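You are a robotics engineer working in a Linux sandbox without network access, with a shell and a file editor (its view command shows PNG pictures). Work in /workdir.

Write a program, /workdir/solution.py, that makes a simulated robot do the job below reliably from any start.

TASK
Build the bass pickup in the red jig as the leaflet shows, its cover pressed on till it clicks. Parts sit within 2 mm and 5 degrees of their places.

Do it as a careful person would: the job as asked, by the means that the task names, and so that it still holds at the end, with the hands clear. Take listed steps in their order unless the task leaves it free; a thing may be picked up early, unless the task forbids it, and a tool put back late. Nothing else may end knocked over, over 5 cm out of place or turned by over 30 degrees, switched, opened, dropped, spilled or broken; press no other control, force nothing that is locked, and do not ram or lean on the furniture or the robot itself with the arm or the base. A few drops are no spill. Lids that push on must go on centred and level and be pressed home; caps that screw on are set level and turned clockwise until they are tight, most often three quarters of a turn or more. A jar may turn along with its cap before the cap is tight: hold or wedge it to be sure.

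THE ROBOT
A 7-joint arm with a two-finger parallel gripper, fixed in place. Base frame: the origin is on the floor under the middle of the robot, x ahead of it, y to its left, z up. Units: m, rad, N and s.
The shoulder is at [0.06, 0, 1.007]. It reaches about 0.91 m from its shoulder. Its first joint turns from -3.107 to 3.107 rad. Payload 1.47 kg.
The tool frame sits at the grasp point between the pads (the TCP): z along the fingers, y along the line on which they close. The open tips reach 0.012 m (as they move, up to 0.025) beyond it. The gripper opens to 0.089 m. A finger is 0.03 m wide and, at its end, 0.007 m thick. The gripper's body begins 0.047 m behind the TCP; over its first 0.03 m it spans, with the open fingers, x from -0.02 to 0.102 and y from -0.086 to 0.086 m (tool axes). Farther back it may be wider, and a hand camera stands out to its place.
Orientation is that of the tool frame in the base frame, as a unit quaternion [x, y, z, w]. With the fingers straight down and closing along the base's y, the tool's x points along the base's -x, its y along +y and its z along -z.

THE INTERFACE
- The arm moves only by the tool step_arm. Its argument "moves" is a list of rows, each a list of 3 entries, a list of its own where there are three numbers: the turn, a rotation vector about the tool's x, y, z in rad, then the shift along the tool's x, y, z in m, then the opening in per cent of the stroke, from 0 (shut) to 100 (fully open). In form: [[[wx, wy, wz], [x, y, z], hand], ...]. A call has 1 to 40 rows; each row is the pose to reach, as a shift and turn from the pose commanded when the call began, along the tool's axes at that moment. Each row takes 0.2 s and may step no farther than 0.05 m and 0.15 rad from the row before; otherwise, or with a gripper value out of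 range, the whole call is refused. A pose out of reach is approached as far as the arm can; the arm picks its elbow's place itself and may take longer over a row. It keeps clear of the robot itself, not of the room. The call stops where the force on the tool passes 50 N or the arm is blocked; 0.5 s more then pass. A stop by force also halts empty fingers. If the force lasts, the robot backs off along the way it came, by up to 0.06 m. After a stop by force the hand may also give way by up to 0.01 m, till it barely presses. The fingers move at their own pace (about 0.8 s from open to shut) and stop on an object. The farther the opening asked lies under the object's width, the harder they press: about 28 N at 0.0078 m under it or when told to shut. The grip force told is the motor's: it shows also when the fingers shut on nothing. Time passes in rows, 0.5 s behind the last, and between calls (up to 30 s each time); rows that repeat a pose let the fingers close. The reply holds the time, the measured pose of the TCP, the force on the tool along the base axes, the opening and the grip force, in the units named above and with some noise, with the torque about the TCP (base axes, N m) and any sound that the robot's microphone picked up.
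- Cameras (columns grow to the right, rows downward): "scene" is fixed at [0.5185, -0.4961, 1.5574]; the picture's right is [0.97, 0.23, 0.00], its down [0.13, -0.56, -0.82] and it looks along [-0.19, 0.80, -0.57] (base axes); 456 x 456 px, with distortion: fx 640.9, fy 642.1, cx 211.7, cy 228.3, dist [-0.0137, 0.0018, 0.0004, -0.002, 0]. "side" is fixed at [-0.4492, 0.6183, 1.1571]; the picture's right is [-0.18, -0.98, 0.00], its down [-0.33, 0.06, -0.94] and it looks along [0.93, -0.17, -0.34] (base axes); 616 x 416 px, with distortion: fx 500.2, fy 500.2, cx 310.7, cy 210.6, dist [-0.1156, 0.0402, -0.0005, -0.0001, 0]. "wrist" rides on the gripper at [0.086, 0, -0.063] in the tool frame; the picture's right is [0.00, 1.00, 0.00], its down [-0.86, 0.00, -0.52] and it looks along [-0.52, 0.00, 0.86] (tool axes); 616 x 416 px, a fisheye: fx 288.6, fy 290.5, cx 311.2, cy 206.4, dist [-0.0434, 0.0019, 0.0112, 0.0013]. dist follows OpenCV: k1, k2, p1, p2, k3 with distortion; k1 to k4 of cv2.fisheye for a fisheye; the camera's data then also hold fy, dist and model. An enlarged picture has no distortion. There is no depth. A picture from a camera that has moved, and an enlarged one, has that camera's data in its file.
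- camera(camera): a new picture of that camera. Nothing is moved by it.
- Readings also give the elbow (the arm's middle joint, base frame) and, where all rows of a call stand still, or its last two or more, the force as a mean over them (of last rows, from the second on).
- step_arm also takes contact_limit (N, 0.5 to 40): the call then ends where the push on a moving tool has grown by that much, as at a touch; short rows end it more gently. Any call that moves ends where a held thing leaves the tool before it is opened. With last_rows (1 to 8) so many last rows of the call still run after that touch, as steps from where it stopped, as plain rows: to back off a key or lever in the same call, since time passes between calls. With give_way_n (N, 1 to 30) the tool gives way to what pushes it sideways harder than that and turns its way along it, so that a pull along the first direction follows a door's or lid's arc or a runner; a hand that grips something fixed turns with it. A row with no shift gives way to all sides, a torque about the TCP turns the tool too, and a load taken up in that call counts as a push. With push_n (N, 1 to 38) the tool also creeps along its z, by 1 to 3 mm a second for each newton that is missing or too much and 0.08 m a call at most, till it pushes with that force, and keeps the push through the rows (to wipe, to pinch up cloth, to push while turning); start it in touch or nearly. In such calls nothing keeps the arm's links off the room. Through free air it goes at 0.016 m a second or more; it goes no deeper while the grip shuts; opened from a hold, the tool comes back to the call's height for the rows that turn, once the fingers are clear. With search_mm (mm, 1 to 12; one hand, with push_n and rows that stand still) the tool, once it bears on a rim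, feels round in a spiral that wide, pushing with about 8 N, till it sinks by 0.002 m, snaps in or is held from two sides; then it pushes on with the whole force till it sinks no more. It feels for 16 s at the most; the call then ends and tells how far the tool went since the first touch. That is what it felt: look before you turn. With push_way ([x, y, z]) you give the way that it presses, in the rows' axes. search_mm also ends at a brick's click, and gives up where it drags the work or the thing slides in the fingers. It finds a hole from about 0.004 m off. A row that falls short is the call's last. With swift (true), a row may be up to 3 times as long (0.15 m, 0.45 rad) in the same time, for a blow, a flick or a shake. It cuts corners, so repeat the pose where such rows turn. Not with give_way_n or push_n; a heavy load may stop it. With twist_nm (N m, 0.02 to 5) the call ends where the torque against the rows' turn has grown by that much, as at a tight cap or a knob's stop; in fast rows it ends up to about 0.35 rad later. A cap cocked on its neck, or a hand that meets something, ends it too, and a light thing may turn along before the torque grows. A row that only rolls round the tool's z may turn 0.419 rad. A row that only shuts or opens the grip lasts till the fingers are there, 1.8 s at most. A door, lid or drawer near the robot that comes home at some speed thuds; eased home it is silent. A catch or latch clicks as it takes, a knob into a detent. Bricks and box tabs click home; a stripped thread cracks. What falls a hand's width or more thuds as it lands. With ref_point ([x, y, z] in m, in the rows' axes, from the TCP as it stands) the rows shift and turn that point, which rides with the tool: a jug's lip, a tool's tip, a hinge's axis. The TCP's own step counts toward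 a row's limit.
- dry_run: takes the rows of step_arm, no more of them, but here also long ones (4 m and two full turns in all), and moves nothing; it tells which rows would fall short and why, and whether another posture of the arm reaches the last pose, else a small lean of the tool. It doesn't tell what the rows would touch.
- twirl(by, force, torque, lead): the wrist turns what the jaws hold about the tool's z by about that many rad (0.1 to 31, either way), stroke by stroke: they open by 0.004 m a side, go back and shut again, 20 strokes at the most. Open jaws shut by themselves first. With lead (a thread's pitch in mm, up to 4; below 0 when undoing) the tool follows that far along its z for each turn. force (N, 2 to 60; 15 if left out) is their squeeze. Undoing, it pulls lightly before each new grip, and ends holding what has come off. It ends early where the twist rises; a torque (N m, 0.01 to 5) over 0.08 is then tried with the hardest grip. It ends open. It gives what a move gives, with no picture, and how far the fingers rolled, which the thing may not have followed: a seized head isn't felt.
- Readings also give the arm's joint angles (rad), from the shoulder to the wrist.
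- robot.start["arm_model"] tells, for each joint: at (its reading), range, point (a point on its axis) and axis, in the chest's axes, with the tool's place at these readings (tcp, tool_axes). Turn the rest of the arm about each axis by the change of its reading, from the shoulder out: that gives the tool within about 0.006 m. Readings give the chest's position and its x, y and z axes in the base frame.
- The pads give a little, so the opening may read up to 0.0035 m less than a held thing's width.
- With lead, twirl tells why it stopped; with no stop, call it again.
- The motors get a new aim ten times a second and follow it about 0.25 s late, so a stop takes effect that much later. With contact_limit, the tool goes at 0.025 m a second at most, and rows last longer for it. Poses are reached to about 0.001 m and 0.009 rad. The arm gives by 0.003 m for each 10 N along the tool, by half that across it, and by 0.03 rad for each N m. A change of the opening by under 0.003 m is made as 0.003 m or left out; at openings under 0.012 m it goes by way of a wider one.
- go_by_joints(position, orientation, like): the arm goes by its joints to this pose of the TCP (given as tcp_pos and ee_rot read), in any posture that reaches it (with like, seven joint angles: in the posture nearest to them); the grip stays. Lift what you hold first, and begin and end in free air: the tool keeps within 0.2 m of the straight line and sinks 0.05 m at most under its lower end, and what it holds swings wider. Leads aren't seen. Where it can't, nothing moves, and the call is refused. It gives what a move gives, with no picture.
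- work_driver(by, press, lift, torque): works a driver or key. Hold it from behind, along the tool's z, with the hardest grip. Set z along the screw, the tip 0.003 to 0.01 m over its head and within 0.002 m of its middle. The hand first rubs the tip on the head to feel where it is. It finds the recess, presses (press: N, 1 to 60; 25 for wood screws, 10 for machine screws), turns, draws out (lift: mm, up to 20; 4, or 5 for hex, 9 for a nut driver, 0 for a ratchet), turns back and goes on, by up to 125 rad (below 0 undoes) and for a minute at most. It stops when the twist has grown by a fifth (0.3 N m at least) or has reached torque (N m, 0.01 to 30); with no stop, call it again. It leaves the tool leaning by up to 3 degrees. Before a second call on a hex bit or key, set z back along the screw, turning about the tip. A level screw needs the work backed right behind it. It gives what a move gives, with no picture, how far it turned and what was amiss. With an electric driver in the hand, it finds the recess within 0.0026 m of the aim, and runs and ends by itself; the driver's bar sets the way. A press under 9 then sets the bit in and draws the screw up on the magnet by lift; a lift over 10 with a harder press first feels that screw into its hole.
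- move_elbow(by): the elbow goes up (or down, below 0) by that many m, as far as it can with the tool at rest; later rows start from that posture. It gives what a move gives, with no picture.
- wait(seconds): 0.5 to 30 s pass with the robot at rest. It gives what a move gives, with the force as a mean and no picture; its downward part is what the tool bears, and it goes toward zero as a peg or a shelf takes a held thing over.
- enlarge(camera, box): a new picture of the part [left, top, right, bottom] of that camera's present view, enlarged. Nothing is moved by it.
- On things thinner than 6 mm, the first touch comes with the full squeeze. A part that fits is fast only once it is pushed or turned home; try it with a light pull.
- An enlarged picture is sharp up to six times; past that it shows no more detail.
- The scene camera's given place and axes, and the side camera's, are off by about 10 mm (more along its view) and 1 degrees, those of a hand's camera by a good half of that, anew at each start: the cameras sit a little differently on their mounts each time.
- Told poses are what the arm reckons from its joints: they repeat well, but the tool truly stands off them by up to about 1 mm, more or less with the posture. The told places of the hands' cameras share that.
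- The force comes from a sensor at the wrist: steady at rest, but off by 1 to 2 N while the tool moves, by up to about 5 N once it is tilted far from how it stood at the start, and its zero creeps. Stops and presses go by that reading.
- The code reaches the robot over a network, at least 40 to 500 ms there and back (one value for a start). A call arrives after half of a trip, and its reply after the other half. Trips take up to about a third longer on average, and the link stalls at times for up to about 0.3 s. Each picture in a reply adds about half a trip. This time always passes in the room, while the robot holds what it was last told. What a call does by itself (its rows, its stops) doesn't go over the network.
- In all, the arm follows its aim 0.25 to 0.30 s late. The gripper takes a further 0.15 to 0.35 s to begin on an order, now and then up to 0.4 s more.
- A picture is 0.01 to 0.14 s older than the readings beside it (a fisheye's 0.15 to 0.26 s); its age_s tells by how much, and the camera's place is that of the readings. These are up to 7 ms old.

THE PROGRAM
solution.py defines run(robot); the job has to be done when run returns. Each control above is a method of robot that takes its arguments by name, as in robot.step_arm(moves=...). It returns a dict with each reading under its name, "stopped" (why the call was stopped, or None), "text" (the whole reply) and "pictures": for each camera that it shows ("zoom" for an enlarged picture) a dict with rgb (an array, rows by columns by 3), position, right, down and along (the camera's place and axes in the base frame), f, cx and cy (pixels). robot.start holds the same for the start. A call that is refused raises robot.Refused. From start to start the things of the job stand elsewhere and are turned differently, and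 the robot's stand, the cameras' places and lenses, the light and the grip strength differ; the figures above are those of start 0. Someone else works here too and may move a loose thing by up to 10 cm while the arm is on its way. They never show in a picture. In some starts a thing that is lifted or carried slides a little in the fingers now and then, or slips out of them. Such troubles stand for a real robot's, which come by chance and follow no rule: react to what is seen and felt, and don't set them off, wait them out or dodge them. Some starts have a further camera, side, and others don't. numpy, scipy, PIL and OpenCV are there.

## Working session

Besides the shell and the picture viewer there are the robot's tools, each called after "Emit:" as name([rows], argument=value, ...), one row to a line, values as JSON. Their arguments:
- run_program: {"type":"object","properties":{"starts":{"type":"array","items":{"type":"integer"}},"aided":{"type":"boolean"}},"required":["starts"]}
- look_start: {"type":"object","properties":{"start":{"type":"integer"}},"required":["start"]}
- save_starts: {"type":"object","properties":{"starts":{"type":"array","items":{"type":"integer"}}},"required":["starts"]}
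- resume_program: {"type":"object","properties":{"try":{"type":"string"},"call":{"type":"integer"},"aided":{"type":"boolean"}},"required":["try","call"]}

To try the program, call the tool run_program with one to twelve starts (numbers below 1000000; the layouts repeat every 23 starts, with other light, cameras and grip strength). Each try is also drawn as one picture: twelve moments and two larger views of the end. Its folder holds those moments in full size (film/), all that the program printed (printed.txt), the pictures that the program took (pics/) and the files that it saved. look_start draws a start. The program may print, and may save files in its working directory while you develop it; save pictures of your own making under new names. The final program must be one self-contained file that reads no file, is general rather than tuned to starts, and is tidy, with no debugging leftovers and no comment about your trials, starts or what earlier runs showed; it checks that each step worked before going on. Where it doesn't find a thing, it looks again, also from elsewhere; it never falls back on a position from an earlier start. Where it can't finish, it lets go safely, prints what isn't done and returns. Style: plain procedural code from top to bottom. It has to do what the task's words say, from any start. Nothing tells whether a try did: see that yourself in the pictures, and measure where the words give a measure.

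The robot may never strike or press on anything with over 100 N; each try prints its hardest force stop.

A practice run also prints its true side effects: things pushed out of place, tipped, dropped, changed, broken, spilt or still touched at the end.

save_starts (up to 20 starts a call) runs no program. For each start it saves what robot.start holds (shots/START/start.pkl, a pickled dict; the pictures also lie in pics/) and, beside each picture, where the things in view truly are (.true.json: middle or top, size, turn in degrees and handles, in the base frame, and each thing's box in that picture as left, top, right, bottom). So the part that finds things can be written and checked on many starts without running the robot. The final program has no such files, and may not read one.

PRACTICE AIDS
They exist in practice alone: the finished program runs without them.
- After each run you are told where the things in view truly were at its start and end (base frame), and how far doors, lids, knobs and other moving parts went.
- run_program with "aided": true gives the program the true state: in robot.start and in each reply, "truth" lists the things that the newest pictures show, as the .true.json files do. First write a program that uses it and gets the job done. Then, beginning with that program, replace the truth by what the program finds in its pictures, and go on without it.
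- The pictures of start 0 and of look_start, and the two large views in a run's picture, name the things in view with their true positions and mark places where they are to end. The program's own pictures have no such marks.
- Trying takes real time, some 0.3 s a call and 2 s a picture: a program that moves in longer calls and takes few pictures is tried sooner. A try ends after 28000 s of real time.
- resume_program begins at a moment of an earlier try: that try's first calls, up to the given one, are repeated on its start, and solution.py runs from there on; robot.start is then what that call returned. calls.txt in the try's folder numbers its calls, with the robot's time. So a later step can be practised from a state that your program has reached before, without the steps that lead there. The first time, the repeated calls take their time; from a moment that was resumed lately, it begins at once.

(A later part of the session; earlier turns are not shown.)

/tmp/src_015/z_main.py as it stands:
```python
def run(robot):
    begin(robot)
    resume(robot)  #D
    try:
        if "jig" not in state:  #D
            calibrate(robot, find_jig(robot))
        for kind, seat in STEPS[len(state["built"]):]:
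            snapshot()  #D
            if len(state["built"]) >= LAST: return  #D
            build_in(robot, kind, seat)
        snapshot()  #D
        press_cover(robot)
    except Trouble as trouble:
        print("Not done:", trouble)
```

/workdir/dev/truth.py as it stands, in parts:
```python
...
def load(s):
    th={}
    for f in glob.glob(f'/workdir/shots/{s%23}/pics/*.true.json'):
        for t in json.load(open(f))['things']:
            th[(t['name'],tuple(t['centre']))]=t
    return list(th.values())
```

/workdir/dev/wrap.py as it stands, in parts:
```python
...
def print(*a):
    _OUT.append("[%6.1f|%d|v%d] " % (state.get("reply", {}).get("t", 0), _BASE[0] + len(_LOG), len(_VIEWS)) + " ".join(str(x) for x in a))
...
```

```bash
cd /workdir && cat src/h_do.py src/z_main.py
```

```text
# ---------------------------------------------------------------- moving over the bench

def carried_boxes(tool):
    held = state["held"]
    load = boxes_of(held["kind"], tool @ held["hold"])[:1] if held else []
    return hand_boxes(tool, max(state["gap"], state["opening"])) + load


def raised(tool, height):
    """The pose, lifted if need be, so that the hand and its load stay this high over the jig."""
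    return shifted(tool, UP * max(0.0, state["jig"][2, 3] + height - lowest(carried_boxes(tool))))


def check_load():
    held = state["held"]
    if held and state["gap"] < max(MM, held["width"] - 0.005):
        state["held"] = None
        raise Mishap("the %s is not in the fingers" % held["kind"])


def travel(robot, goal):
    """Takes the hand to a pose by a way over the parts and clear of the leaflet, and lets it come to rest."""
    start = state["aim"]
    for height in (0.036, 0.07, 0.11, 0.16):
        way = [raised(pose, height) for pose in [start] + line(start, goal, 0.04)]
        if all(gaps(carried_boxes(pose), [sheet]).min() > 0.01 for pose in way[1:-1] for sheet in state["leaflet"]):
            break
    way = [start] + [shifted(start, UP * 0.006)] * bool(state["held"]) + way + [goal]
    rows = [row for a, b in zip(way, way[1:]) if np.abs(a - b).max() > 1e-4 for row in line(a, b, 0.049)]
    if not follow(robot, rows + [goal] * 2):
        print("travel stopped", state["reply"]["text"].split("\n")[-1])  #D
        check_load()
        move(robot, raised(state["aim"], 0.1))
        if not (go_by_joints(robot, raised(goal, 0.09)) and move(robot, goal, rest=2)):
            check_load()
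            raise Mishap("the arm did not get where it should")
    check_load()


def straighten_arm(robot, point):
    """Undoes the elbow's drift to one side, on the way toward a point."""
    if abs(state["joints"][2]) > 0.6:
        high = raised(state["aim"], 0.11)
        move(robot, high)
        between = apply(state["kit"], (apply(inverse(state["kit"]), point)[0] / 2, -0.05, 0.15))
        go_by_joints(robot, tool_pose(between, np.clip(tool_angles(high)[0], -2.5, 2.5)))


def let_go(robot):
    """Opens the fingers a little and draws them back from the part."""
    state["opening"], state["held"] = state["gap"] + RELEASE + 0.4 * MM, None
    start = state["aim"]
    follow(robot, [start] * 3 + [shifted(start, approach(start) * lift) for lift in (0.004, 0.012, 0.025, 0.04)] + [shifted(start, approach(start) * 0.04)] * 2)


# ---------------------------------------------------------------- looking for the parts

def viewpoints(point, distance, headings):
    """Reachable poses from which the camera looks down on a point."""
    for heading, lean in headings:
        toward = azimuth(point) + heading * DEG
        pose = looking_pose(point, distance, heading * DEG, 20 * DEG, lean * DEG * np.array([np.sin(toward), -np.cos(toward), 0]))
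        pose = raised(pose, 0.036)
        clear = all(gaps(hand_boxes(pose, STROKE), [sheet]).min() > 0.015 for sheet in state["leaflet"])
        if clear and np.linalg.norm((apply(pose, (0, 0, -0.3)) - SHOULDER)[:2]) > 0.2 and joint_angles(pose) is not None:
            yield pose


def free_seats(kind):
    return [seat for seat in SEATS[kind] if not any((thing["kind"], thing["seat"]) == (kind, seat) for thing in state["built"])]


def locate_jig(views):
    """Finds the jig in some views, even if it has been moved far."""
    if track_jig(views, []) is None:
        jig, support = max((fit_jig_alone(view, state["jig"][2, 3]) for view in views), key=lambda fit: fit[1])
        if support < 0.4:
            raise Mishap("the jig was not seen")
        turned = wrap(2 * (yaw_of(jig) - yaw_of(state["jig"]))) / 2
        place_jig(level_pose(np.r_[jig[:2, 3], state["jig"][2, 3]], yaw_of(state["jig"]) + turned))


def look_for_jig(robot):
    """Looks for the jig from high above, past the part in the hand."""
    middle = state["jig"][:3, 3]
    travel(robot, looking_pose(middle, 0.33, tool_angles(state["aim"])[0], 3 * DEG))
    locate_jig([take_view(robot, middle + 0.18 * np.array([(a, b, 0) for a, b in CORNERS]))])


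def survey(robot, wide=False):
    """Looks over the whole kit and lists the loose parts. The wide look covers more, and from the other side."""
    state["opening"] = STROKE
    views = []
    headings = [(-70, 14), (-40, 14), (-110, 14), (-20, 20), (0, 28), (-150, 14), (70, 14)]
    headings = [(-heading if wide else heading, lean) for heading, lean in headings]
    columns, rows = ((-0.3, -0.13, 0.04, 0.21, 0.38), (0.08, -0.16)) if wide else ((-0.2, -0.04, 0.12, 0.28), (0.04, -0.12))
    for index, x in enumerate(columns):
        for y in rows[::(-1) ** index]:
            point = apply(state["kit"], (x, y, -0.01))
            pose = next(viewpoints(point, 0.27, headings), None)
            if pose is not None:
                straighten_arm(robot, point)
                travel(robot, pose)
                views.append(take_view(robot, apply(state["kit"], [(x + 0.14 * a, y + 0.14 * b, -0.01) for a, b in CORNERS])))
    state["leaflet"] = state["leaflet"] or find_leaflet(views)
    locate_jig(views)
    area = state["kit"] @ pose_of((0.04, -0.02, 0)), 0.4 + 0.1 * wide, 0.22 + 0.04 * wide
    state["things"] = []
    for kind in COLOURS:
        if free_seats(kind):
            state["things"] += detect(kind, len(free_seats(kind)), views, area, state["things"])
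    for thing in state["things"]:  #D
        print("  ", thing["kind"], (apply(inverse(state["jig"]), centre_of(thing)) / MM).round(1), "up %.2f merit %.2f" % (thing["pose"][2, 2], thing["merit"]))  #D


def inspect(robot, kind, point):
    """Looks at one part from close by and from three sides, and lists it as a loose part."""
    state["opening"] = STROKE
    reach = half_sizes(kind).max() + 0.03
    poses = list(viewpoints(point, 0.17, [(heading, lean) for lean in (0, 14, 28) for heading in range(-150, 151, 30)]))
    views, eyes = [], [state["aim"] @ state["mount"]]
    for count in range(3):
        if poses:
            apart = [min(np.linalg.norm((pose @ state["mount"] - eye)[:3, 3]) for eye in eyes[count > 0:]) for pose in poses]
            turning = [abs(tool_angles(pose)[0] - tool_angles(state["aim"])[0]) for pose in poses]
            pose = poses.pop(int(np.argmax(np.minimum(apart, 0.09) * count - 0.01 * np.array(turning))))
            travel(robot, pose)
            eyes.append(pose @ state["mount"])
            views.append(take_view(robot, point + reach * np.array([(a, b, 0) for a, b in CORNERS])))
    area = level_pose(np.r_[point[:2], state["jig"][2, 3]], 0), reach + 0.02, reach + 0.02
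    found = detect(kind, 1, views, area, state["things"]) if views else []
    if not found:
        raise Mishap("the %s is not where it was expected" % kind)
    print("inspected", kind, (apply(inverse(state["jig"]), centre_of(found[0])) / MM).round(1), "up", found[0]["pose"][2, :3].round(2), "merit %.2f" % found[0]["merit"], "off", ((centre_of(found[0]) - point) / MM).round(1))  #D
    state["things"].append(dict(found[0], inspected=True))


# ---------------------------------------------------------------- taking and placing parts

def corners_of(kind, pose, margin=0.0):
    half = half_sizes(kind) + margin
    return apply(pose, [middle_of(kind) + half * (a, b, c) for a, b in CORNERS for c in (-1, 1)])


def others_than(thing):
    return [other for other in state["things"] if other is not thing]


def plain(thing):
    """Whether a part's pose is known well enough to plan a grip on it."""
    return thing.get("inspected") or (abs(thing["pose"][2, 2]) > 0.995 and thing["merit"] > 0.6)


def in_the_way(thing):
    """Whether a loose part lies where the pickup is being built."""
    zone = state["jig"] @ pose_of(UP * 0.031), np.array([0.056, 0.038, 0.03])
    return gaps(boxes_of(thing["kind"], thing["pose"], 0.3)[:1], [zone]).min() < 0


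def choose(robot, kind, seat):
    """The plan for a part that is in the way, or else for the easiest of this kind. Doubtful ones get a closer look first."""
    while True:
        best = None
        things = list(filter(in_the_way, state["things"])) or [thing for thing in state["things"] if thing["kind"] == kind]
        for thing in sorted(things, key=lambda thing: (not upright(thing), not plain(thing), -thing["merit"])):
            if not plain(thing):
                state["things"] = others_than(thing)
                inspect(robot, thing["kind"], centre_of(thing))
                break
            plan = plan_grip(thing, seat if thing["kind"] == kind and not thing.get("tried") else None, others_than(thing))
            if plan and (best is None or plan["cost"] < best["cost"]):
                best = plan
            if best and best["cost"] < 15:
                return best
        else:
            return best


def pick(robot, plan):
    """Looks at a part from close by, corrects the grip to where it lies, and shuts the fingers on it."""
    thing, kind = plan["thing"], plan["thing"]["kind"]
    straighten_arm(robot, centre_of(thing))
    state["opening"] = plan["opening"]
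    back = approach(plan["tool"])
    travel(robot, shifted(plan["tool"], back * 0.035))
    view = take_view(robot, corners_of(kind, thing["pose"], 0.012))
    screens = state["leaflet"] + thing_boxes(others_than(thing) + state["built"]) + fixed_boxes()[1:]
    slack = (3, 3, 0.4, 0.3, 0.3, 0.01 if kind == "pole" and upright(thing) else 3)
    pose, support = fit_shape(kind, thing["pose"], [view], slack, screens=screens)
    match = colour_match(kind, pose, [view], screens)[0]
    change = pose @ inverse(thing["pose"])
    print("pick", kind, plan.get("info"), "cost %.1f floor %.1f" % (plan["cost"], plan["floor"] / MM), "support %.2f match %.2f" % (support, match),  #D
          "moved", ((apply(change, centre_of(thing)) - centre_of(thing)) / MM).round(1), (turn_vector(change[:3, :3]) / DEG).round(1))  #D
    if support < 0.4 or match < 0.1:
        raise Mishap("the %s is no longer where it was seen" % kind)
    thing["pose"], tool = pose, change @ plan["tool"]
    sink = tip_reach(plan["width"]) - tip_reach(plan["opening"]) + 0.002 if plan["to_floor"] else 0.0
    rows = [shifted(tool, back * height) for height in np.r_[0.025, 0.016, np.arange(0.012, 0.0041, -0.002), np.arange(0.003, -sink - 1e-4, -0.001)]]
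    reached = follow(robot, line(state["aim"], rows[0]) + rows[1:] + rows[-1:], contact_limit=3)
    short = (state["tool"][:3, 3] - tool[:3, 3]) @ back
    if not reached and short > 0.002:
        print("short", short / MM, state["reply"]["text"].split("\n")[-1])  #D
        move(robot, shifted(tool, back * 0.03))
        raise Mishap("the fingers met something on their way to the %s" % kind)
    state["opening"] = 0.0
    follow(robot, [state["aim"]] * 3)
    hold = inverse(state["tool"]) @ pose
    hold = shifted(hold, (0, -apply(hold, middle_of(kind))[1], 0))
    state.update(things=others_than(thing), held={"kind": kind, "hold": hold, "width": plan["width"]})
    print("  closed: short %.1f gap %.1f of %.1f" % (short / MM, state["gap"] / MM, plan["width"] / MM), "force", state["reply"]["force"], state["reply"]["finger_force"])  #D
    check_load()


def look_at_hold(view):
    """Refits how the held part sits between the pads, where it may have slid or swung."""
    held, tool = state["held"], view["tool"]
    kind, prior = held["kind"], tool @ held["hold"]
    spin = 0.01 if kind == "pole" and abs(held["hold"][2, 2]) > 0.9 else 0.7
    pose, support = fit_shape(kind, prior, [view], (1.5, 0.5, 0.8, 0.5, 4, spin), axes=tool[:3, :3])
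    pads = pose_of((0, 0, tip_reach(held["width"]) - 0.003))
    if support < 0.7 or np.abs(corners_of(kind, pose) - corners_of(kind, prior)).max() > 0.002:
        for x, z, pitch in [(x, z, pitch) for x in (0, -4, 4) for z in (0, 3, 6) for pitch in (0, -9, 9)]:
            start = tool @ pads @ pose_of(MM * np.array([x, 0, z]), turn((0, pitch * DEG, 0))) @ inverse(pads) @ held["hold"]
            fit = fit_shape(kind, start, [view], (2, 0.5, 2, 3, 8, spin), axes=tool[:3, :3])
            if fit[1] > support + 0.03:
                pose, support = fit
    change = inverse(tool) @ pose @ inverse(held["hold"])  #D
    print("  hold support %.2f" % support, "shift", ((apply(inverse(tool) @ pose, middle_of(held["kind"])) - apply(held["hold"], middle_of(held["kind"]))) / MM).round(1), (turn_vector(change[:3, :3]) / DEG).round(1))  #D
    if support > 0.35:
        held["hold"] = inverse(tool) @ pose


def look_at_seat(view, kind, seat, screens):
    """Where a view shows a seat to be: by the jig, and more exactly by the baseplate or a pole's coil."""
    jig = track_jig([view], screens)
    if jig is None:
        raise Mishap("the jig is no longer where it was")
    change, pose = jig @ inverse(state["jig"]), seat_pose(seat)
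    bases = [thing for thing in state["built"] if thing["kind"] == ("coil" if kind == "pole" else "baseplate")]
    if bases:
        base = min(bases, key=lambda thing: np.linalg.norm(centre_of(thing) - pose[:3, 3]))
        screens = screens + thing_boxes([thing for thing in state["built"] if thing is not base]) + boxes_of("jig", jig)[1:]
        seen, support = fit_shape(base["kind"], change @ base["pose"], [view], (0.6, 0.6, 0.1, 0.1, 0.1, 0.6), (1.5, 1, 0.7, 0.4, 0.4), screens)
        print("  base", base["kind"], "support %.2f" % support, (apply(inverse(change @ base["pose"]), seen[:3, 3]) / MM).round(1), "%.1f" % (wrap(yaw_of(seen) - yaw_of(base["pose"])) / DEG))  #D
        if support > 0.55:
            change = seen @ inverse(base["pose"])
    return change @ pose


def look_at_part(robot, kind, seat):
    """How far a new picture shows a part to be beside and over its seat, or None if it shows none there."""
    view = take_view(robot, corners_of("baseplate", state["jig"], 0.015))
    home = look_at_seat(view, kind, seat, boxes_of(kind, seat_pose(seat)))
    screens = boxes_of("jig", state["jig"])[1:] + thing_boxes(state["built"]) * (kind != "cover")
    slack = (0.5, 0.5, 3, 0.3, 0.3, 0.01) if kind == "pole" else (0.7, 1.5, 2, 2, 2, 2)
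    fits = [fit_shape(kind, shifted(home, UP * height), [view], slack, screens=screens, axes=home[:3, :3]) for height in (0, 0.003)]
    pose, support = max(fits, key=lambda fit: fit[1])
    off = corners_of(kind, pose) - corners_of(kind, home)
    match = colour_match(kind, pose, [view], screens)[0]
    print("  seated support %.2f match %.2f" % (support, match), "side %.1f z %.1f..%.1f" % (np.abs(off[:, :2]).max() / MM, off[:, 2].min() / MM, off[:, 2].max() / MM))  #D
    return (np.abs(off[:, :2]).max(), off[:, 2].max()) if support > 0.45 and match > 0.15 else None


def touch_top(robot, tool, start):
    """Lowers the fingertips from this height over a pose till they touch. Returns how far over the pose that is."""
    heights = np.r_[np.arange(start, 0.006, -0.002), MM * np.arange(5, -5, -1), -4 * MM]
    move(robot, shifted(tool, UP * start))
    follow(robot, [shifted(tool, UP * height) for height in heights], contact_limit=2)
    print("  touch %.1f" % ((state["tool"][2, 3] - tool[2, 3]) / MM))  #D
    return state["tool"][2, 3] - tool[2, 3]


def hover_over(robot, kind, seat):
    """Takes the shut fingers over a seat. Returns the tool pose at which they touch a part that is home in it."""
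    home = seat_pose(seat)
    top = apply(home, 2 * middle_of(kind))
    headings = [wrap(yaw_of(home) + flip + (kind == "pole") * np.pi / 2 - azimuth(top)) for flip in (0, np.pi)]
    now = tool_angles(state["aim"])[0]
    tool = tool_pose(top + UP * tip_reach(0), min(headings, key=lambda heading: abs(heading - now) + 9 * (abs(heading) > 3)))
    state["opening"] = 0.0
    travel(robot, shifted(tool, UP * 0.024))
    return tool


def help_home(robot, kind, seat):
    """Feels how high a part stands in its seat, and presses it down its guides or rubs it off a rim. True if it is home."""
    tool = hover_over(robot, kind, seat)
    rise = touch_top(robot, tool, 0.024)
    for force in (8, 14):
        if FLUSH < rise < (GUIDES[kind] - 4) * MM:
            push_down(robot, force, 8)
        elif FLUSH < rise < 0.007:
            angles = np.arange(0, 4.5 * np.pi, 0.55)
            rows = [shifted(state["aim"], min(0.0004 * angle, 0.0018) * np.array([np.cos(angle), np.sin(angle), 0])) for angle in angles]
            follow(robot, rows + [state["aim"]] * 2, push_n=2.5)
        else:
            break
        print("  helped to %.1f" % ((state["tool"][2, 3] - tool[2, 3]) / MM), state["reply"]["force"])  #D
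        rise = touch_top(robot, tool, rise + 0.003)
    move(robot, shifted(tool, UP * 0.04))
    return abs(rise) < FLUSH


def lower_into(robot, seat):
    """Aligns the held part with its seat by eye and lowers it. True if it went in, None if it cannot from this grip."""
    held = state["held"]
    kind, entry = held["kind"], GUIDES[held["kind"]] * MM
    seating = fit_in(kind, seat_pose(seat), held["hold"], held["width"], state["things"], 2.5)
    if seating is None:
        return None
    travel(robot, shifted(seating["pose"], UP * (entry + 0.006)) @ inverse(held["hold"]))
    view = take_view(robot, np.r_[corners_of("baseplate", state["jig"], 0.008), corners_of(kind, state["tool"] @ held["hold"], 0.004)])
    look_at_hold(view)
    target = look_at_seat(view, kind, seat, boxes_of(kind, view["tool"] @ held["hold"]))
    seating = fit_in(kind, target, held["hold"], held["width"], state["things"], 2.5)
    if seating is None:
        return None
    home, lift = seating["pose"] @ inverse(held["hold"]), seating["lift"]
    move(robot, shifted(home, UP * (entry + 0.003)), 0.01, rest=1)
    print("  over", ((state["tool"][:3, 3] - home[:3, 3]) / MM).round(1), "lift", lift / MM)  #D
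    heights = np.r_[entry + MM * np.arange(2, -2.1, -1), np.arange(entry - 0.004, -0.003, -0.002)]
    end = lift if lift else -0.002
    follow(robot, [shifted(home, UP * height) for height in np.r_[heights[heights > end], end, end]], contact_limit=3)
    print("  down", ((state["tool"][:3, 3] - home[:3, 3]) / MM).round(1), state["reply"]["force"], bool(state["reply"]["stopped"]))  #D
    check_load()
    touched = state["tool"][2, 3] - home[2, 3]
    allowed = {"pole": 0.014, "cover": 0.006, "coil": max(lift + 0.0015, 0.004)}.get(kind, min(lift + 0.0013, 0.0022))
    if touched > allowed and state["reply"]["stopped"]:
        push_down(robot, 3, search_mm=2.5)
        print("  search", ((state["tool"][:3, 3] - home[:3, 3]) / MM).round(1), state["reply"]["force"], "t %.1f" % (_LOG[-1][2]["t"] - _LOG[-2][2]["t"]), state["reply"]["text"].split("\n")[-1][:40])  #D
        check_load()
    return bool(state["tool"][2, 3] - home[2, 3] < (allowed if entry > 0.004 else entry + 0.002))


def count_in(kind, seat):
    state["built"].append({"kind": kind, "seat": seat, "pose": seat_pose(seat)})


def sits(robot, kind, seat, side, rise):
    """Whether a part that is seen this far beside and over its seat is in it. Low or doubtful parts are also felt."""
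    if GUIDES[kind] > 4 and side < 0.0017 and rise < (UNCLICKED + MM if kind == "cover" else 0.0016):
        return True
    return kind != "cover" and side < 0.004 and rise < 0.008 + 0.007 * (kind == "pole") and help_home(robot, kind, seat)


def insert(robot, seat):
    """Puts the held part into its seat and checks that it sits there. If it will not go in, it stays in the hand."""
    kind = state["held"]["kind"]
    for _ in range(3):
        result = lower_into(robot, seat)
        if result is not False:
            break
    if result:
        let_go(robot)
        offset = look_at_part(robot, kind, seat)
        if sits(robot, kind, seat, *offset) if offset else kind == "pole" and help_home(robot, kind, seat):
            count_in(kind, seat)
        else:
            state["doubt"] = kind == "coil"
            inspect(robot, kind, apply(seat_pose(seat), middle_of(kind)))


def adopt(robot, kind):
    """Counts a loose part that is found lying in a free seat as built in. True if there is one."""
    for seat in free_seats(kind):
        home = seat_pose(seat)
        for thing in state["things"]:
            if thing["kind"] == kind and abs(thing["pose"][2, 2]) > 0.99 and not thing.get("tried"):
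                askew = abs(thing["pose"][:3, 0] @ home[:3, 1]) * half_sizes(kind)[0] * (kind != "pole")
                side = np.linalg.norm((centre_of(thing) - home[:3, 3])[:2]) + askew
                rise = corners_of(kind, thing["pose"])[:, 2].max() - corners_of(kind, home)[:, 2].max()
                if sits(robot, kind, seat, side, rise):
                    state["things"] = others_than(thing)
                    count_in(kind, seat)
                    return True
                thing["tried"] = side < 0.004
    return False


def set_down(robot):
    """Sets the held part down on a free spot, and returns where its middle is."""
    held = state["held"]
    for looked in (False, True):
        tool = plan_rest(held)
        if tool is None:
            raise Trouble("there is no free spot for the %s" % held["kind"])
        travel(robot, shifted(tool, UP * (0.008 if looked else 0.02)))
        if not looked:
            look_at_hold(take_view(robot, corners_of(held["kind"], state["tool"] @ held["hold"], 0.01)))
    move(robot, shifted(tool, -UP * 0.004), 0.001, contact_limit=2)
    print("set down", held["kind"], (apply(inverse(state["jig"]), apply(state["tool"] @ held["hold"], middle_of(held["kind"]))) / MM).round(1), "up", (state["tool"] @ held["hold"])[2, :3].round(2), "dz %.1f" % ((state["tool"][2, 3] - tool[2, 3]) / MM), state["reply"]["force"])  #D
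    check_load()
    centre = apply(state["tool"] @ held["hold"], middle_of(held["kind"]))
    let_go(robot)
    return centre


def check_bed(robot):
    """Feels whether the magnet and the spacers are still home, as far as no coil lies on them."""
    state["doubt"] = False
    covered = [thing["seat"][1] for thing in state["built"] if thing["kind"] == "coil"]
    for thing in state["built"][1:]:
        if all(y * thing["seat"][1] < 0 for y in covered) and not help_home(robot, thing["kind"], thing["seat"]):
            state["built"] = [other for other in state["built"] if other is not thing]
            raise Mishap("a %s has left its seat" % thing["kind"])


def place_next(robot, kind):
    """Fills a free seat of this kind. A part that lies badly or in the way is instead set down elsewhere, for a better grip."""
    if state["stale"] and state["held"]:
        look_for_jig(robot)
    elif state["stale"]:
        survey(robot, wide=state["stale"] % 2 == 0)
        state["stale"] = 0
    if not state["held"] and not adopt(robot, kind):
        if state["doubt"] and not any(map(in_the_way, state["things"])):
            check_bed(robot)
        seat = free_seats(kind)[0]
        plan = choose(robot, kind, seat_pose(seat))
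        if plan is None:
            raise Mishap("no %s was found that can be taken" % kind)
        pick(robot, plan)
        if plan["direct"]:
            insert(robot, seat)
    if state["held"]:
        inspect(robot, state["held"]["kind"], set_down(robot))


def open_steps():
    return [kind for kind in SEATS if free_seats(kind)]


def build(robot):
    """Puts the parts in, step by step. After a mishap the kit is looked over anew, every other time more widely."""
    most, attempts, mishaps = 0, 0, 0
    while open_steps():
        snapshot()  #D
        if len(state["built"]) >= LAST: raise Trouble("LAST")  #D
        try:
            place_next(robot, open_steps()[0])
        except (Mishap, robot.Refused) as mishap:
            print("Looking again, as %s." % mishap)
            mishaps += 1
            state["stale"] = mishaps
        attempts += 1
        if len(state["built"]) > most:
            most, attempts, mishaps = len(state["built"]), 0, 0
        if attempts == 12:
            raise Trouble("a %s could not be put in" % open_steps()[0])


def press_cover(robot):
    """Presses on the cover's middle with shut fingers till it clicks, and feels that it stays down."""
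    tool = hover_over(robot, "cover", SEATS["cover"][0])
    touch_top(robot, tool, 0.012)
    for force in (20, 28, 36):
        push_down(robot, force, 12)
        print("press", force, "%.1f" % ((state["tool"][2, 3] - tool[2, 3]) / MM), state["reply"]["force"], state["reply"]["text"].split("\n")[13:])  #D
        clicked = "snap" in state["reply"]["text"] or "click" in state["reply"]["text"]
        if clicked:
            break
    rise = touch_top(robot, tool, 0.006)
    move(robot, shifted(tool, UP * 0.04))
    if abs(rise) > FLUSH + clicked * 0.5 * MM:
        raise Trouble("the cover did not click home")


def clear_hand(robot):
    """Sets down what the hand still holds, and lifts the open hand clear of the work."""
    if state["held"]:
        try:
            set_down(robot)
        except (Trouble, Mishap, robot.Refused):
            move(robot, shifted(state["aim"], -UP * 0.3), 0.004, contact_limit=3)
            let_go(robot)
    move(robot, shifted(state["aim"], UP * 0.04))
    state["opening"] = STROKE
    move(robot, shifted(state["aim"], UP * 0.06), rest=2)


def run(robot):
    begin(robot)
    resume(robot)  #D
    try:
        calibrate(robot, find_jig(robot))
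        build(robot)
        snapshot()  #D
        press_cover(robot)
        print("The pickup is built and its cover is pressed home.")
    except (Trouble, Mishap, robot.Refused) as trouble:
        print("Stopped, as %s. Not done: %s." % (trouble, ", ".join(open_steps() + ["pressing the cover on"])))
    clear_hand(robot)
```

```bash
cd /workdir && ls; ls start0/pics; ls runs | tail -40; cat dev/wrap.py; cat dev/sum.py | head -50
```

```text
__pycache__
dev
pics
runs
shots
solution.py
src
start0
tools_a.py
000_scene.json
000_scene.png
000_side.json
000_side.png
000_wrist.json
000_wrist.png
011_start54
011_start55
011_start56
011_start57
011_start58
011_start59
012_start60
012_start61
012_start62
012_start63
012_start64
012_start65
012_start66
012_start67
012_start68
013_start17
013_start3
013_start5
013_start9
014_start17
014_start19
014_start3
014_start6
015_start0
015_start6
015_start7
015_start8
016_start0
017_start10
017_start18
017_start2
017_start4
018_start100
018_start102
018_start103
018_start110
018_start92
018_start94
018_start96
018_start99


# ---- development logging (not part of the final program)
import pickle as _pk, time as _tm, traceback as _tb
_LOG = []
_run = run
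_take_view = take_view
_VIEWS = []
def take_view(robot, points):
    v = _take_view(robot, points)
    _VIEWS.append(dict(v, image=v["image"].astype(np.uint8), t=state["reply"].get("t"), call=len(_LOG), held=dict(state["held"]) if state.get("held") else None, built=list(state.get("built", [])),
                       things=[{k: x for k, x in t.items() if k != "views"} for t in state.get("things", [])]))
    return v
class _Proxy:
    def __init__(self, robot): self.r = robot; self.start = robot.start; self.Refused = robot.Refused
    def __getattr__(self, name):
        def call(**kw):
            reply = getattr(self.r, name)(**kw)
            _LOG.append((name, kw, {k: v for k, v in reply.items() if k != "pictures"}))
            return reply
        return call
_OUT = []
def print(*a):
    _OUT.append("[%6.1f|%d|v%d] " % (state.get("reply", {}).get("t", 0), _BASE[0] + len(_LOG), len(_VIEWS)) + " ".join(str(x) for x in a))
_SNAPS = {}
_BASE = [0, -1]
def _light(x):
    return [{k: v for k, v in t.items() if k != "views"} for t in x]
def snapshot():
    import copy
    keep = {k: v for k, v in state.items() if k not in ("lens", "rims", "things")}
    keep["things"] = _light(state["things"])
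    _SNAPS[_BASE[0] + len(_LOG)] = copy.deepcopy(keep)
    print("=== snapshot call" if len(state["built"]) != _BASE[1] else "--- again", _BASE[0] + len(_LOG), "built", len(state["built"])); _BASE[1] = len(state["built"])
def resume(robot):
    if RESUME:
        d = _pk.load(open("/workdir/runs/%s/log.pkl" % RESUME[0], "rb"))
        state.update(d["snaps"][RESUME[1]]); _BASE[0] = RESUME[1]; state.setdefault("doubt", False)
        for t in state["built"]:
            t.setdefault("seat", min(SEATS[t["kind"]], key=lambda s: np.linalg.norm(seat_pose(s)[:3, 3] - t["pose"][:3, 3])))
_begin = begin
if RESUME:
    find_jig = lambda robot: None
    calibrate = lambda robot, jig: None
def begin(robot):
    if RESUME:
        d = _pk.load(open("/workdir/runs/%s/log.pkl" % RESUME[0], "rb"))
        state.clear(); state.update(rims={}, lens=dict(d["lens"], image=np.zeros((416, 616, 3))))
    else:
        _begin(robot)
def run(robot):
    np.set_printoptions(precision=4, suppress=True, linewidth=200)
    t0 = _tm.time()
    try:
        _run(_Proxy(robot))
    except Exception:
        print("CRASH", _tb.format_exc())
    keep = {k: v for k, v in state.items() if k not in ("views", "lens", "things", "detail")}
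    keep["things"] = [{k: x for k, x in t.items() if k != "views"} for t in state.get("things", [])]
    _pk.dump({"snaps": _SNAPS, "lens": dict(state["lens"], image=None), "log": _LOG, "views": _VIEWS, "state": keep}, open("log.pkl", "wb"))
    print("real", round(_tm.time() - t0), "cpu", round(_tm.process_time()), "views", len(_VIEWS))
    open("dev.txt", "w").write("\n".join(_OUT) + "\n")
    import builtins
    builtins.print(_OUT[-2][-150:])
import sys,re,glob
# sum.py RUNPREFIX... : one short line per pick cycle; -q hides the cycles that went smoothly
quiet='-q' in sys.argv
for r in sorted(x for a in sys.argv[1:] if a!='-q' for x in glob.glob('/workdir/runs/'+a)):
    print('##',r.split('/')[-1]); out=[]; 
    for l in open(r+'/dev.txt'):
        m=re.match(r'\[ *([\d.]+)\|(\d+)\|v(\d+)\] +(.*)',l)
        if not m: out and out[-1].append(l.strip()[:110]); continue
        t=re.sub(r'\[ +','[',re.sub(r' +',' ',m[4])).replace('. ',' ').replace('.]',']').replace(' ]',']'); n=lambda s:re.findall(r'-?\d+\.?\d*',s)
        if not out: out.append([])
        o=out[-1]
        if t.startswith('pick'): out.append([f'{m[2]}/v{m[3]}',t.split(' cost')[0][5:],'s'+n(t.split('support')[1])[0]])
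        elif t.startswith('closed'): v=n(t); o.append('cl'+v[0]+(' GAP'+v[1] if abs(float(v[1])-float(v[2]))>1 else ''))
        elif t.startswith('hold'):
            v=[float(x) for x in n(t)]
            if v[0]<0.6 or max(map(abs,v[1:4]))>1.5 or max(map(abs,v[4:]))>2: o.append('HOLD'+t[12:])
        elif t.startswith('jig'):
            v=[float(x) for x in n(t)]
            if v[0]<0.7 or max(map(abs,v[1:3]))>1.3: o.append('JIG'+t[11:])
        elif t.startswith('over'): o.append('L'+n(t)[-1])
        elif t.startswith('down'): o.append('d'+n(t)[2])
        elif t.startswith('search'): o.append('S%s(%ss)'%(n(t)[2],n(t.split(' t ')[1])[0]))
        elif t.startswith('seated'): v=n(t); o.append('seat %s/%s %s %s..%s'%(v[0],v[1],v[2],v[3],t.split('..')[-1]))
        elif t.startswith('touch'): o.append('T'+n(t)[0])
        elif t.startswith('helped'): o.append('H'+n(t)[0])
        elif t.startswith('---'): o.append('@'+n(t.split('again')[1])[0])
        elif t.startswith('==='): o.append('OK@'+n(t)[0])
        elif t.startswith('base') and 'support' in t or 'up' in t and 'merit' in t and not t.startswith('insp'): pass
        elif t.startswith('real'): o.append(f'| {m[1]}s '+t)
        else: o.append(t.split('; the comm')[0].replace('Looking again, as','!')[:110]+';')
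    for o in out:
        s=' '.join(o)
        if not quiet or not re.fullmatch(r'\S+ \w+ \[[^]]*\] s\S+ cl\S+ L\S+ d\S+( S\S+)? seat \S+ \S+ \S+( T\S+)? OK@\d+',s): print(s)
```

View /workdir/start0/pics/000_scene.png

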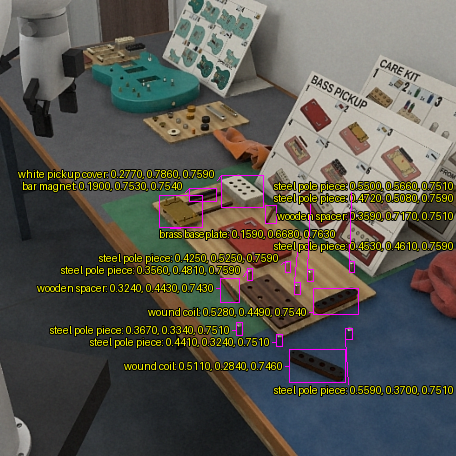

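```bash
cd /workdir && ls pics | head -30; ls runs | head -30; ls runs/001*/pics 2>/dev/null | head -20; ls runs/002*/pics 2>/dev/null | head
```

```text
a.png
m0.png
m12.png
m18.png
m6.png
003_start1
004_start1
005_start1
006_start3
007_start3
008_start3
009_start23
009_start29
010_start46
010_start48
010_start50
010_start53
011_start47
011_start49
011_start51
011_start52
011_start54
011_start55
011_start56
011_start57
011_start58
011_start59
012_start60
012_start61
012_start62
012_start63
012_start64
012_start65
012_start66
012_start67
```

```bash
cd /workdir && for r in 003_start1 004_start1 005_start1 006_start3; do echo $r; ls runs/$r runs/$r/pics | head -30; done
```

```text
003_start1
runs/003_start1:
calls.txt
film
film.png
pics
printed.txt
solution.py
z0.png

runs/003_start1/pics:
000_scene.json
000_scene.png
000_side.json
000_side.png
000_wrist.json
000_wrist.png
001_zoom.json
001_zoom.png
004_start1
runs/004_start1:
calls.txt
film
film.png
pics
printed.txt
solution.py
z0.png
z1.png
z2.png
z3.png
z4.png
z5.png
z6.png
z7.png
z8.png

runs/004_start1/pics:
000_scene.json
000_scene.png
000_side.json
000_side.png
000_wrist.json
000_wrist.png
001_zoom.json
001_zoom.png
002_zoom.json
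002_zoom.png
003_zoom.json
003_zoom.png
005_start1
runs/005_start1:
baseplate_wrist.png
baseplate_zoom.png
calls.txt
coil_wrist.png
coil_zoom.png
cover_wrist.png
cover_zoom.png
film
film.png
jig_wrist.png
jig_zoom.png
log.pkl
magnet_wrist.png
magnet_zoom.png
pics
printed.txt
solution.py

runs/005_start1/pics:
000_scene.json
000_scene.png
000_side.json
000_side.png
000_wrist.json
000_wrist.png
003_wrist.json
003_wrist.png
004_zoom.json
004_zoom.png
006_start3
runs/006_start3:
calls.txt
film
film.png
log.pkl
pics
printed.txt
solution.py

runs/006_start3/pics:
000_scene.json
000_scene.png
000_side.json
000_side.png
000_wrist.json
000_wrist.png
006_zoom.json
006_zoom.png
010_zoom.json
010_zoom.png
013_zoom.json
013_zoom.png
017_zoom.json
017_zoom.png
020_zoom.json
020_zoom.png
024_zoom.json
024_zoom.png
028_zoom.json
028_zoom.png
```

```bash
cd /workdir && python3 -c "
from PIL import Image
ims=[Image.open(f'runs/004_start1/z{i}.png').convert('RGB').resize((400,400)) for i in range(9)]
s=Image.new('RGB',(1200,1200))
for i,m in enumerate(ims): s.paste(m,((i%3)*400,(i//3)*400))
s.save('/tmp/s.png')
"
```

```text
(no output)
```

View /tmp/s.png

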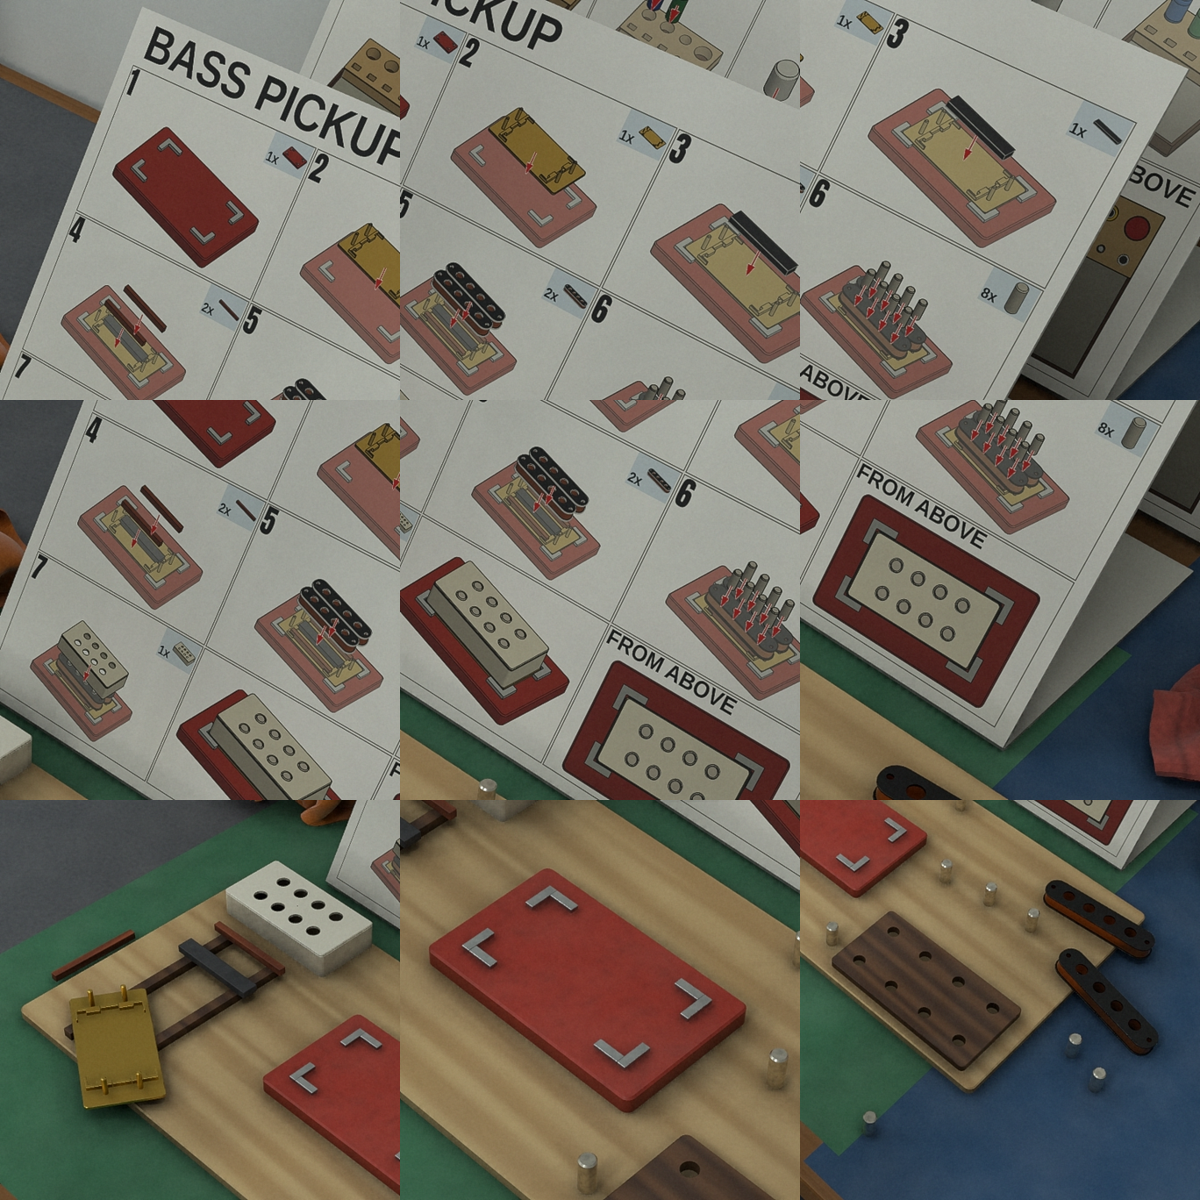

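```bash
cd /workdir && python3 - <<'E'
import pickle,glob,re,numpy as np
for r in sorted(glob.glob('runs/018_*')):
    d=pickle.load(open(r+'/log.pkl','rb'))
    t=[re.findall(r'touch (-?[\d.]+)',l) for l in open(r+'/dev.txt')]
    g=[re.findall(r'gap ([\d.]+) of 5.6',l) for l in open(r+'/dev.txt')]
    print(r[5:], 'jig z %.4f'%d['state']['jig'][2,3], [x[0] for x in t if x], [x[0] for x in g if x])
E
```

```text
018_start100 jig z 0.7604 ['0.3', '0.1', '1.7', '0.1', '-0.2', '1.4', '0.1'] ['5.5', '5.5']
018_start102 jig z 0.7602 ['0.4', '0.5', '0.3', '0.1', '1.9', '0.4'] ['5.6', '5.6']
018_start103 jig z 0.7602 ['0.5', '0.3', '0.3', '0.4', '1.8', '0.6'] ['6.0', '5.5']
018_start110 jig z 0.7598 ['1.1', '1.1', '0.8', '0.8', '0.8', '0.9', '0.9', '1.0', '1.0', '0.8', '2.3', '1.1'] ['5.6', '5.6']
018_start92 jig z 0.7604 ['0.4', '0.2', '0.2', '2.1', '2.1', '2.2', '-0.3', '1.6', '0.5'] ['5.6', '5.6', '5.6', '5.9', '5.9', '0.0', '5.9']
018_start94 jig z 0.7603 ['0.3', '0.2', '0.2', '0.3', '1.7', '0.3'] ['5.5', '5.5']
018_start96 jig z 0.7597 ['0.4', '0.5', '0.3', '0.0', '1.6', '0.5'] ['5.6', '5.6']
018_start99 jig z 0.7604 ['-0.0', '0.2', '0.0', '-0.1', '1.4', '0.5'] ['5.5', '5.5']
```

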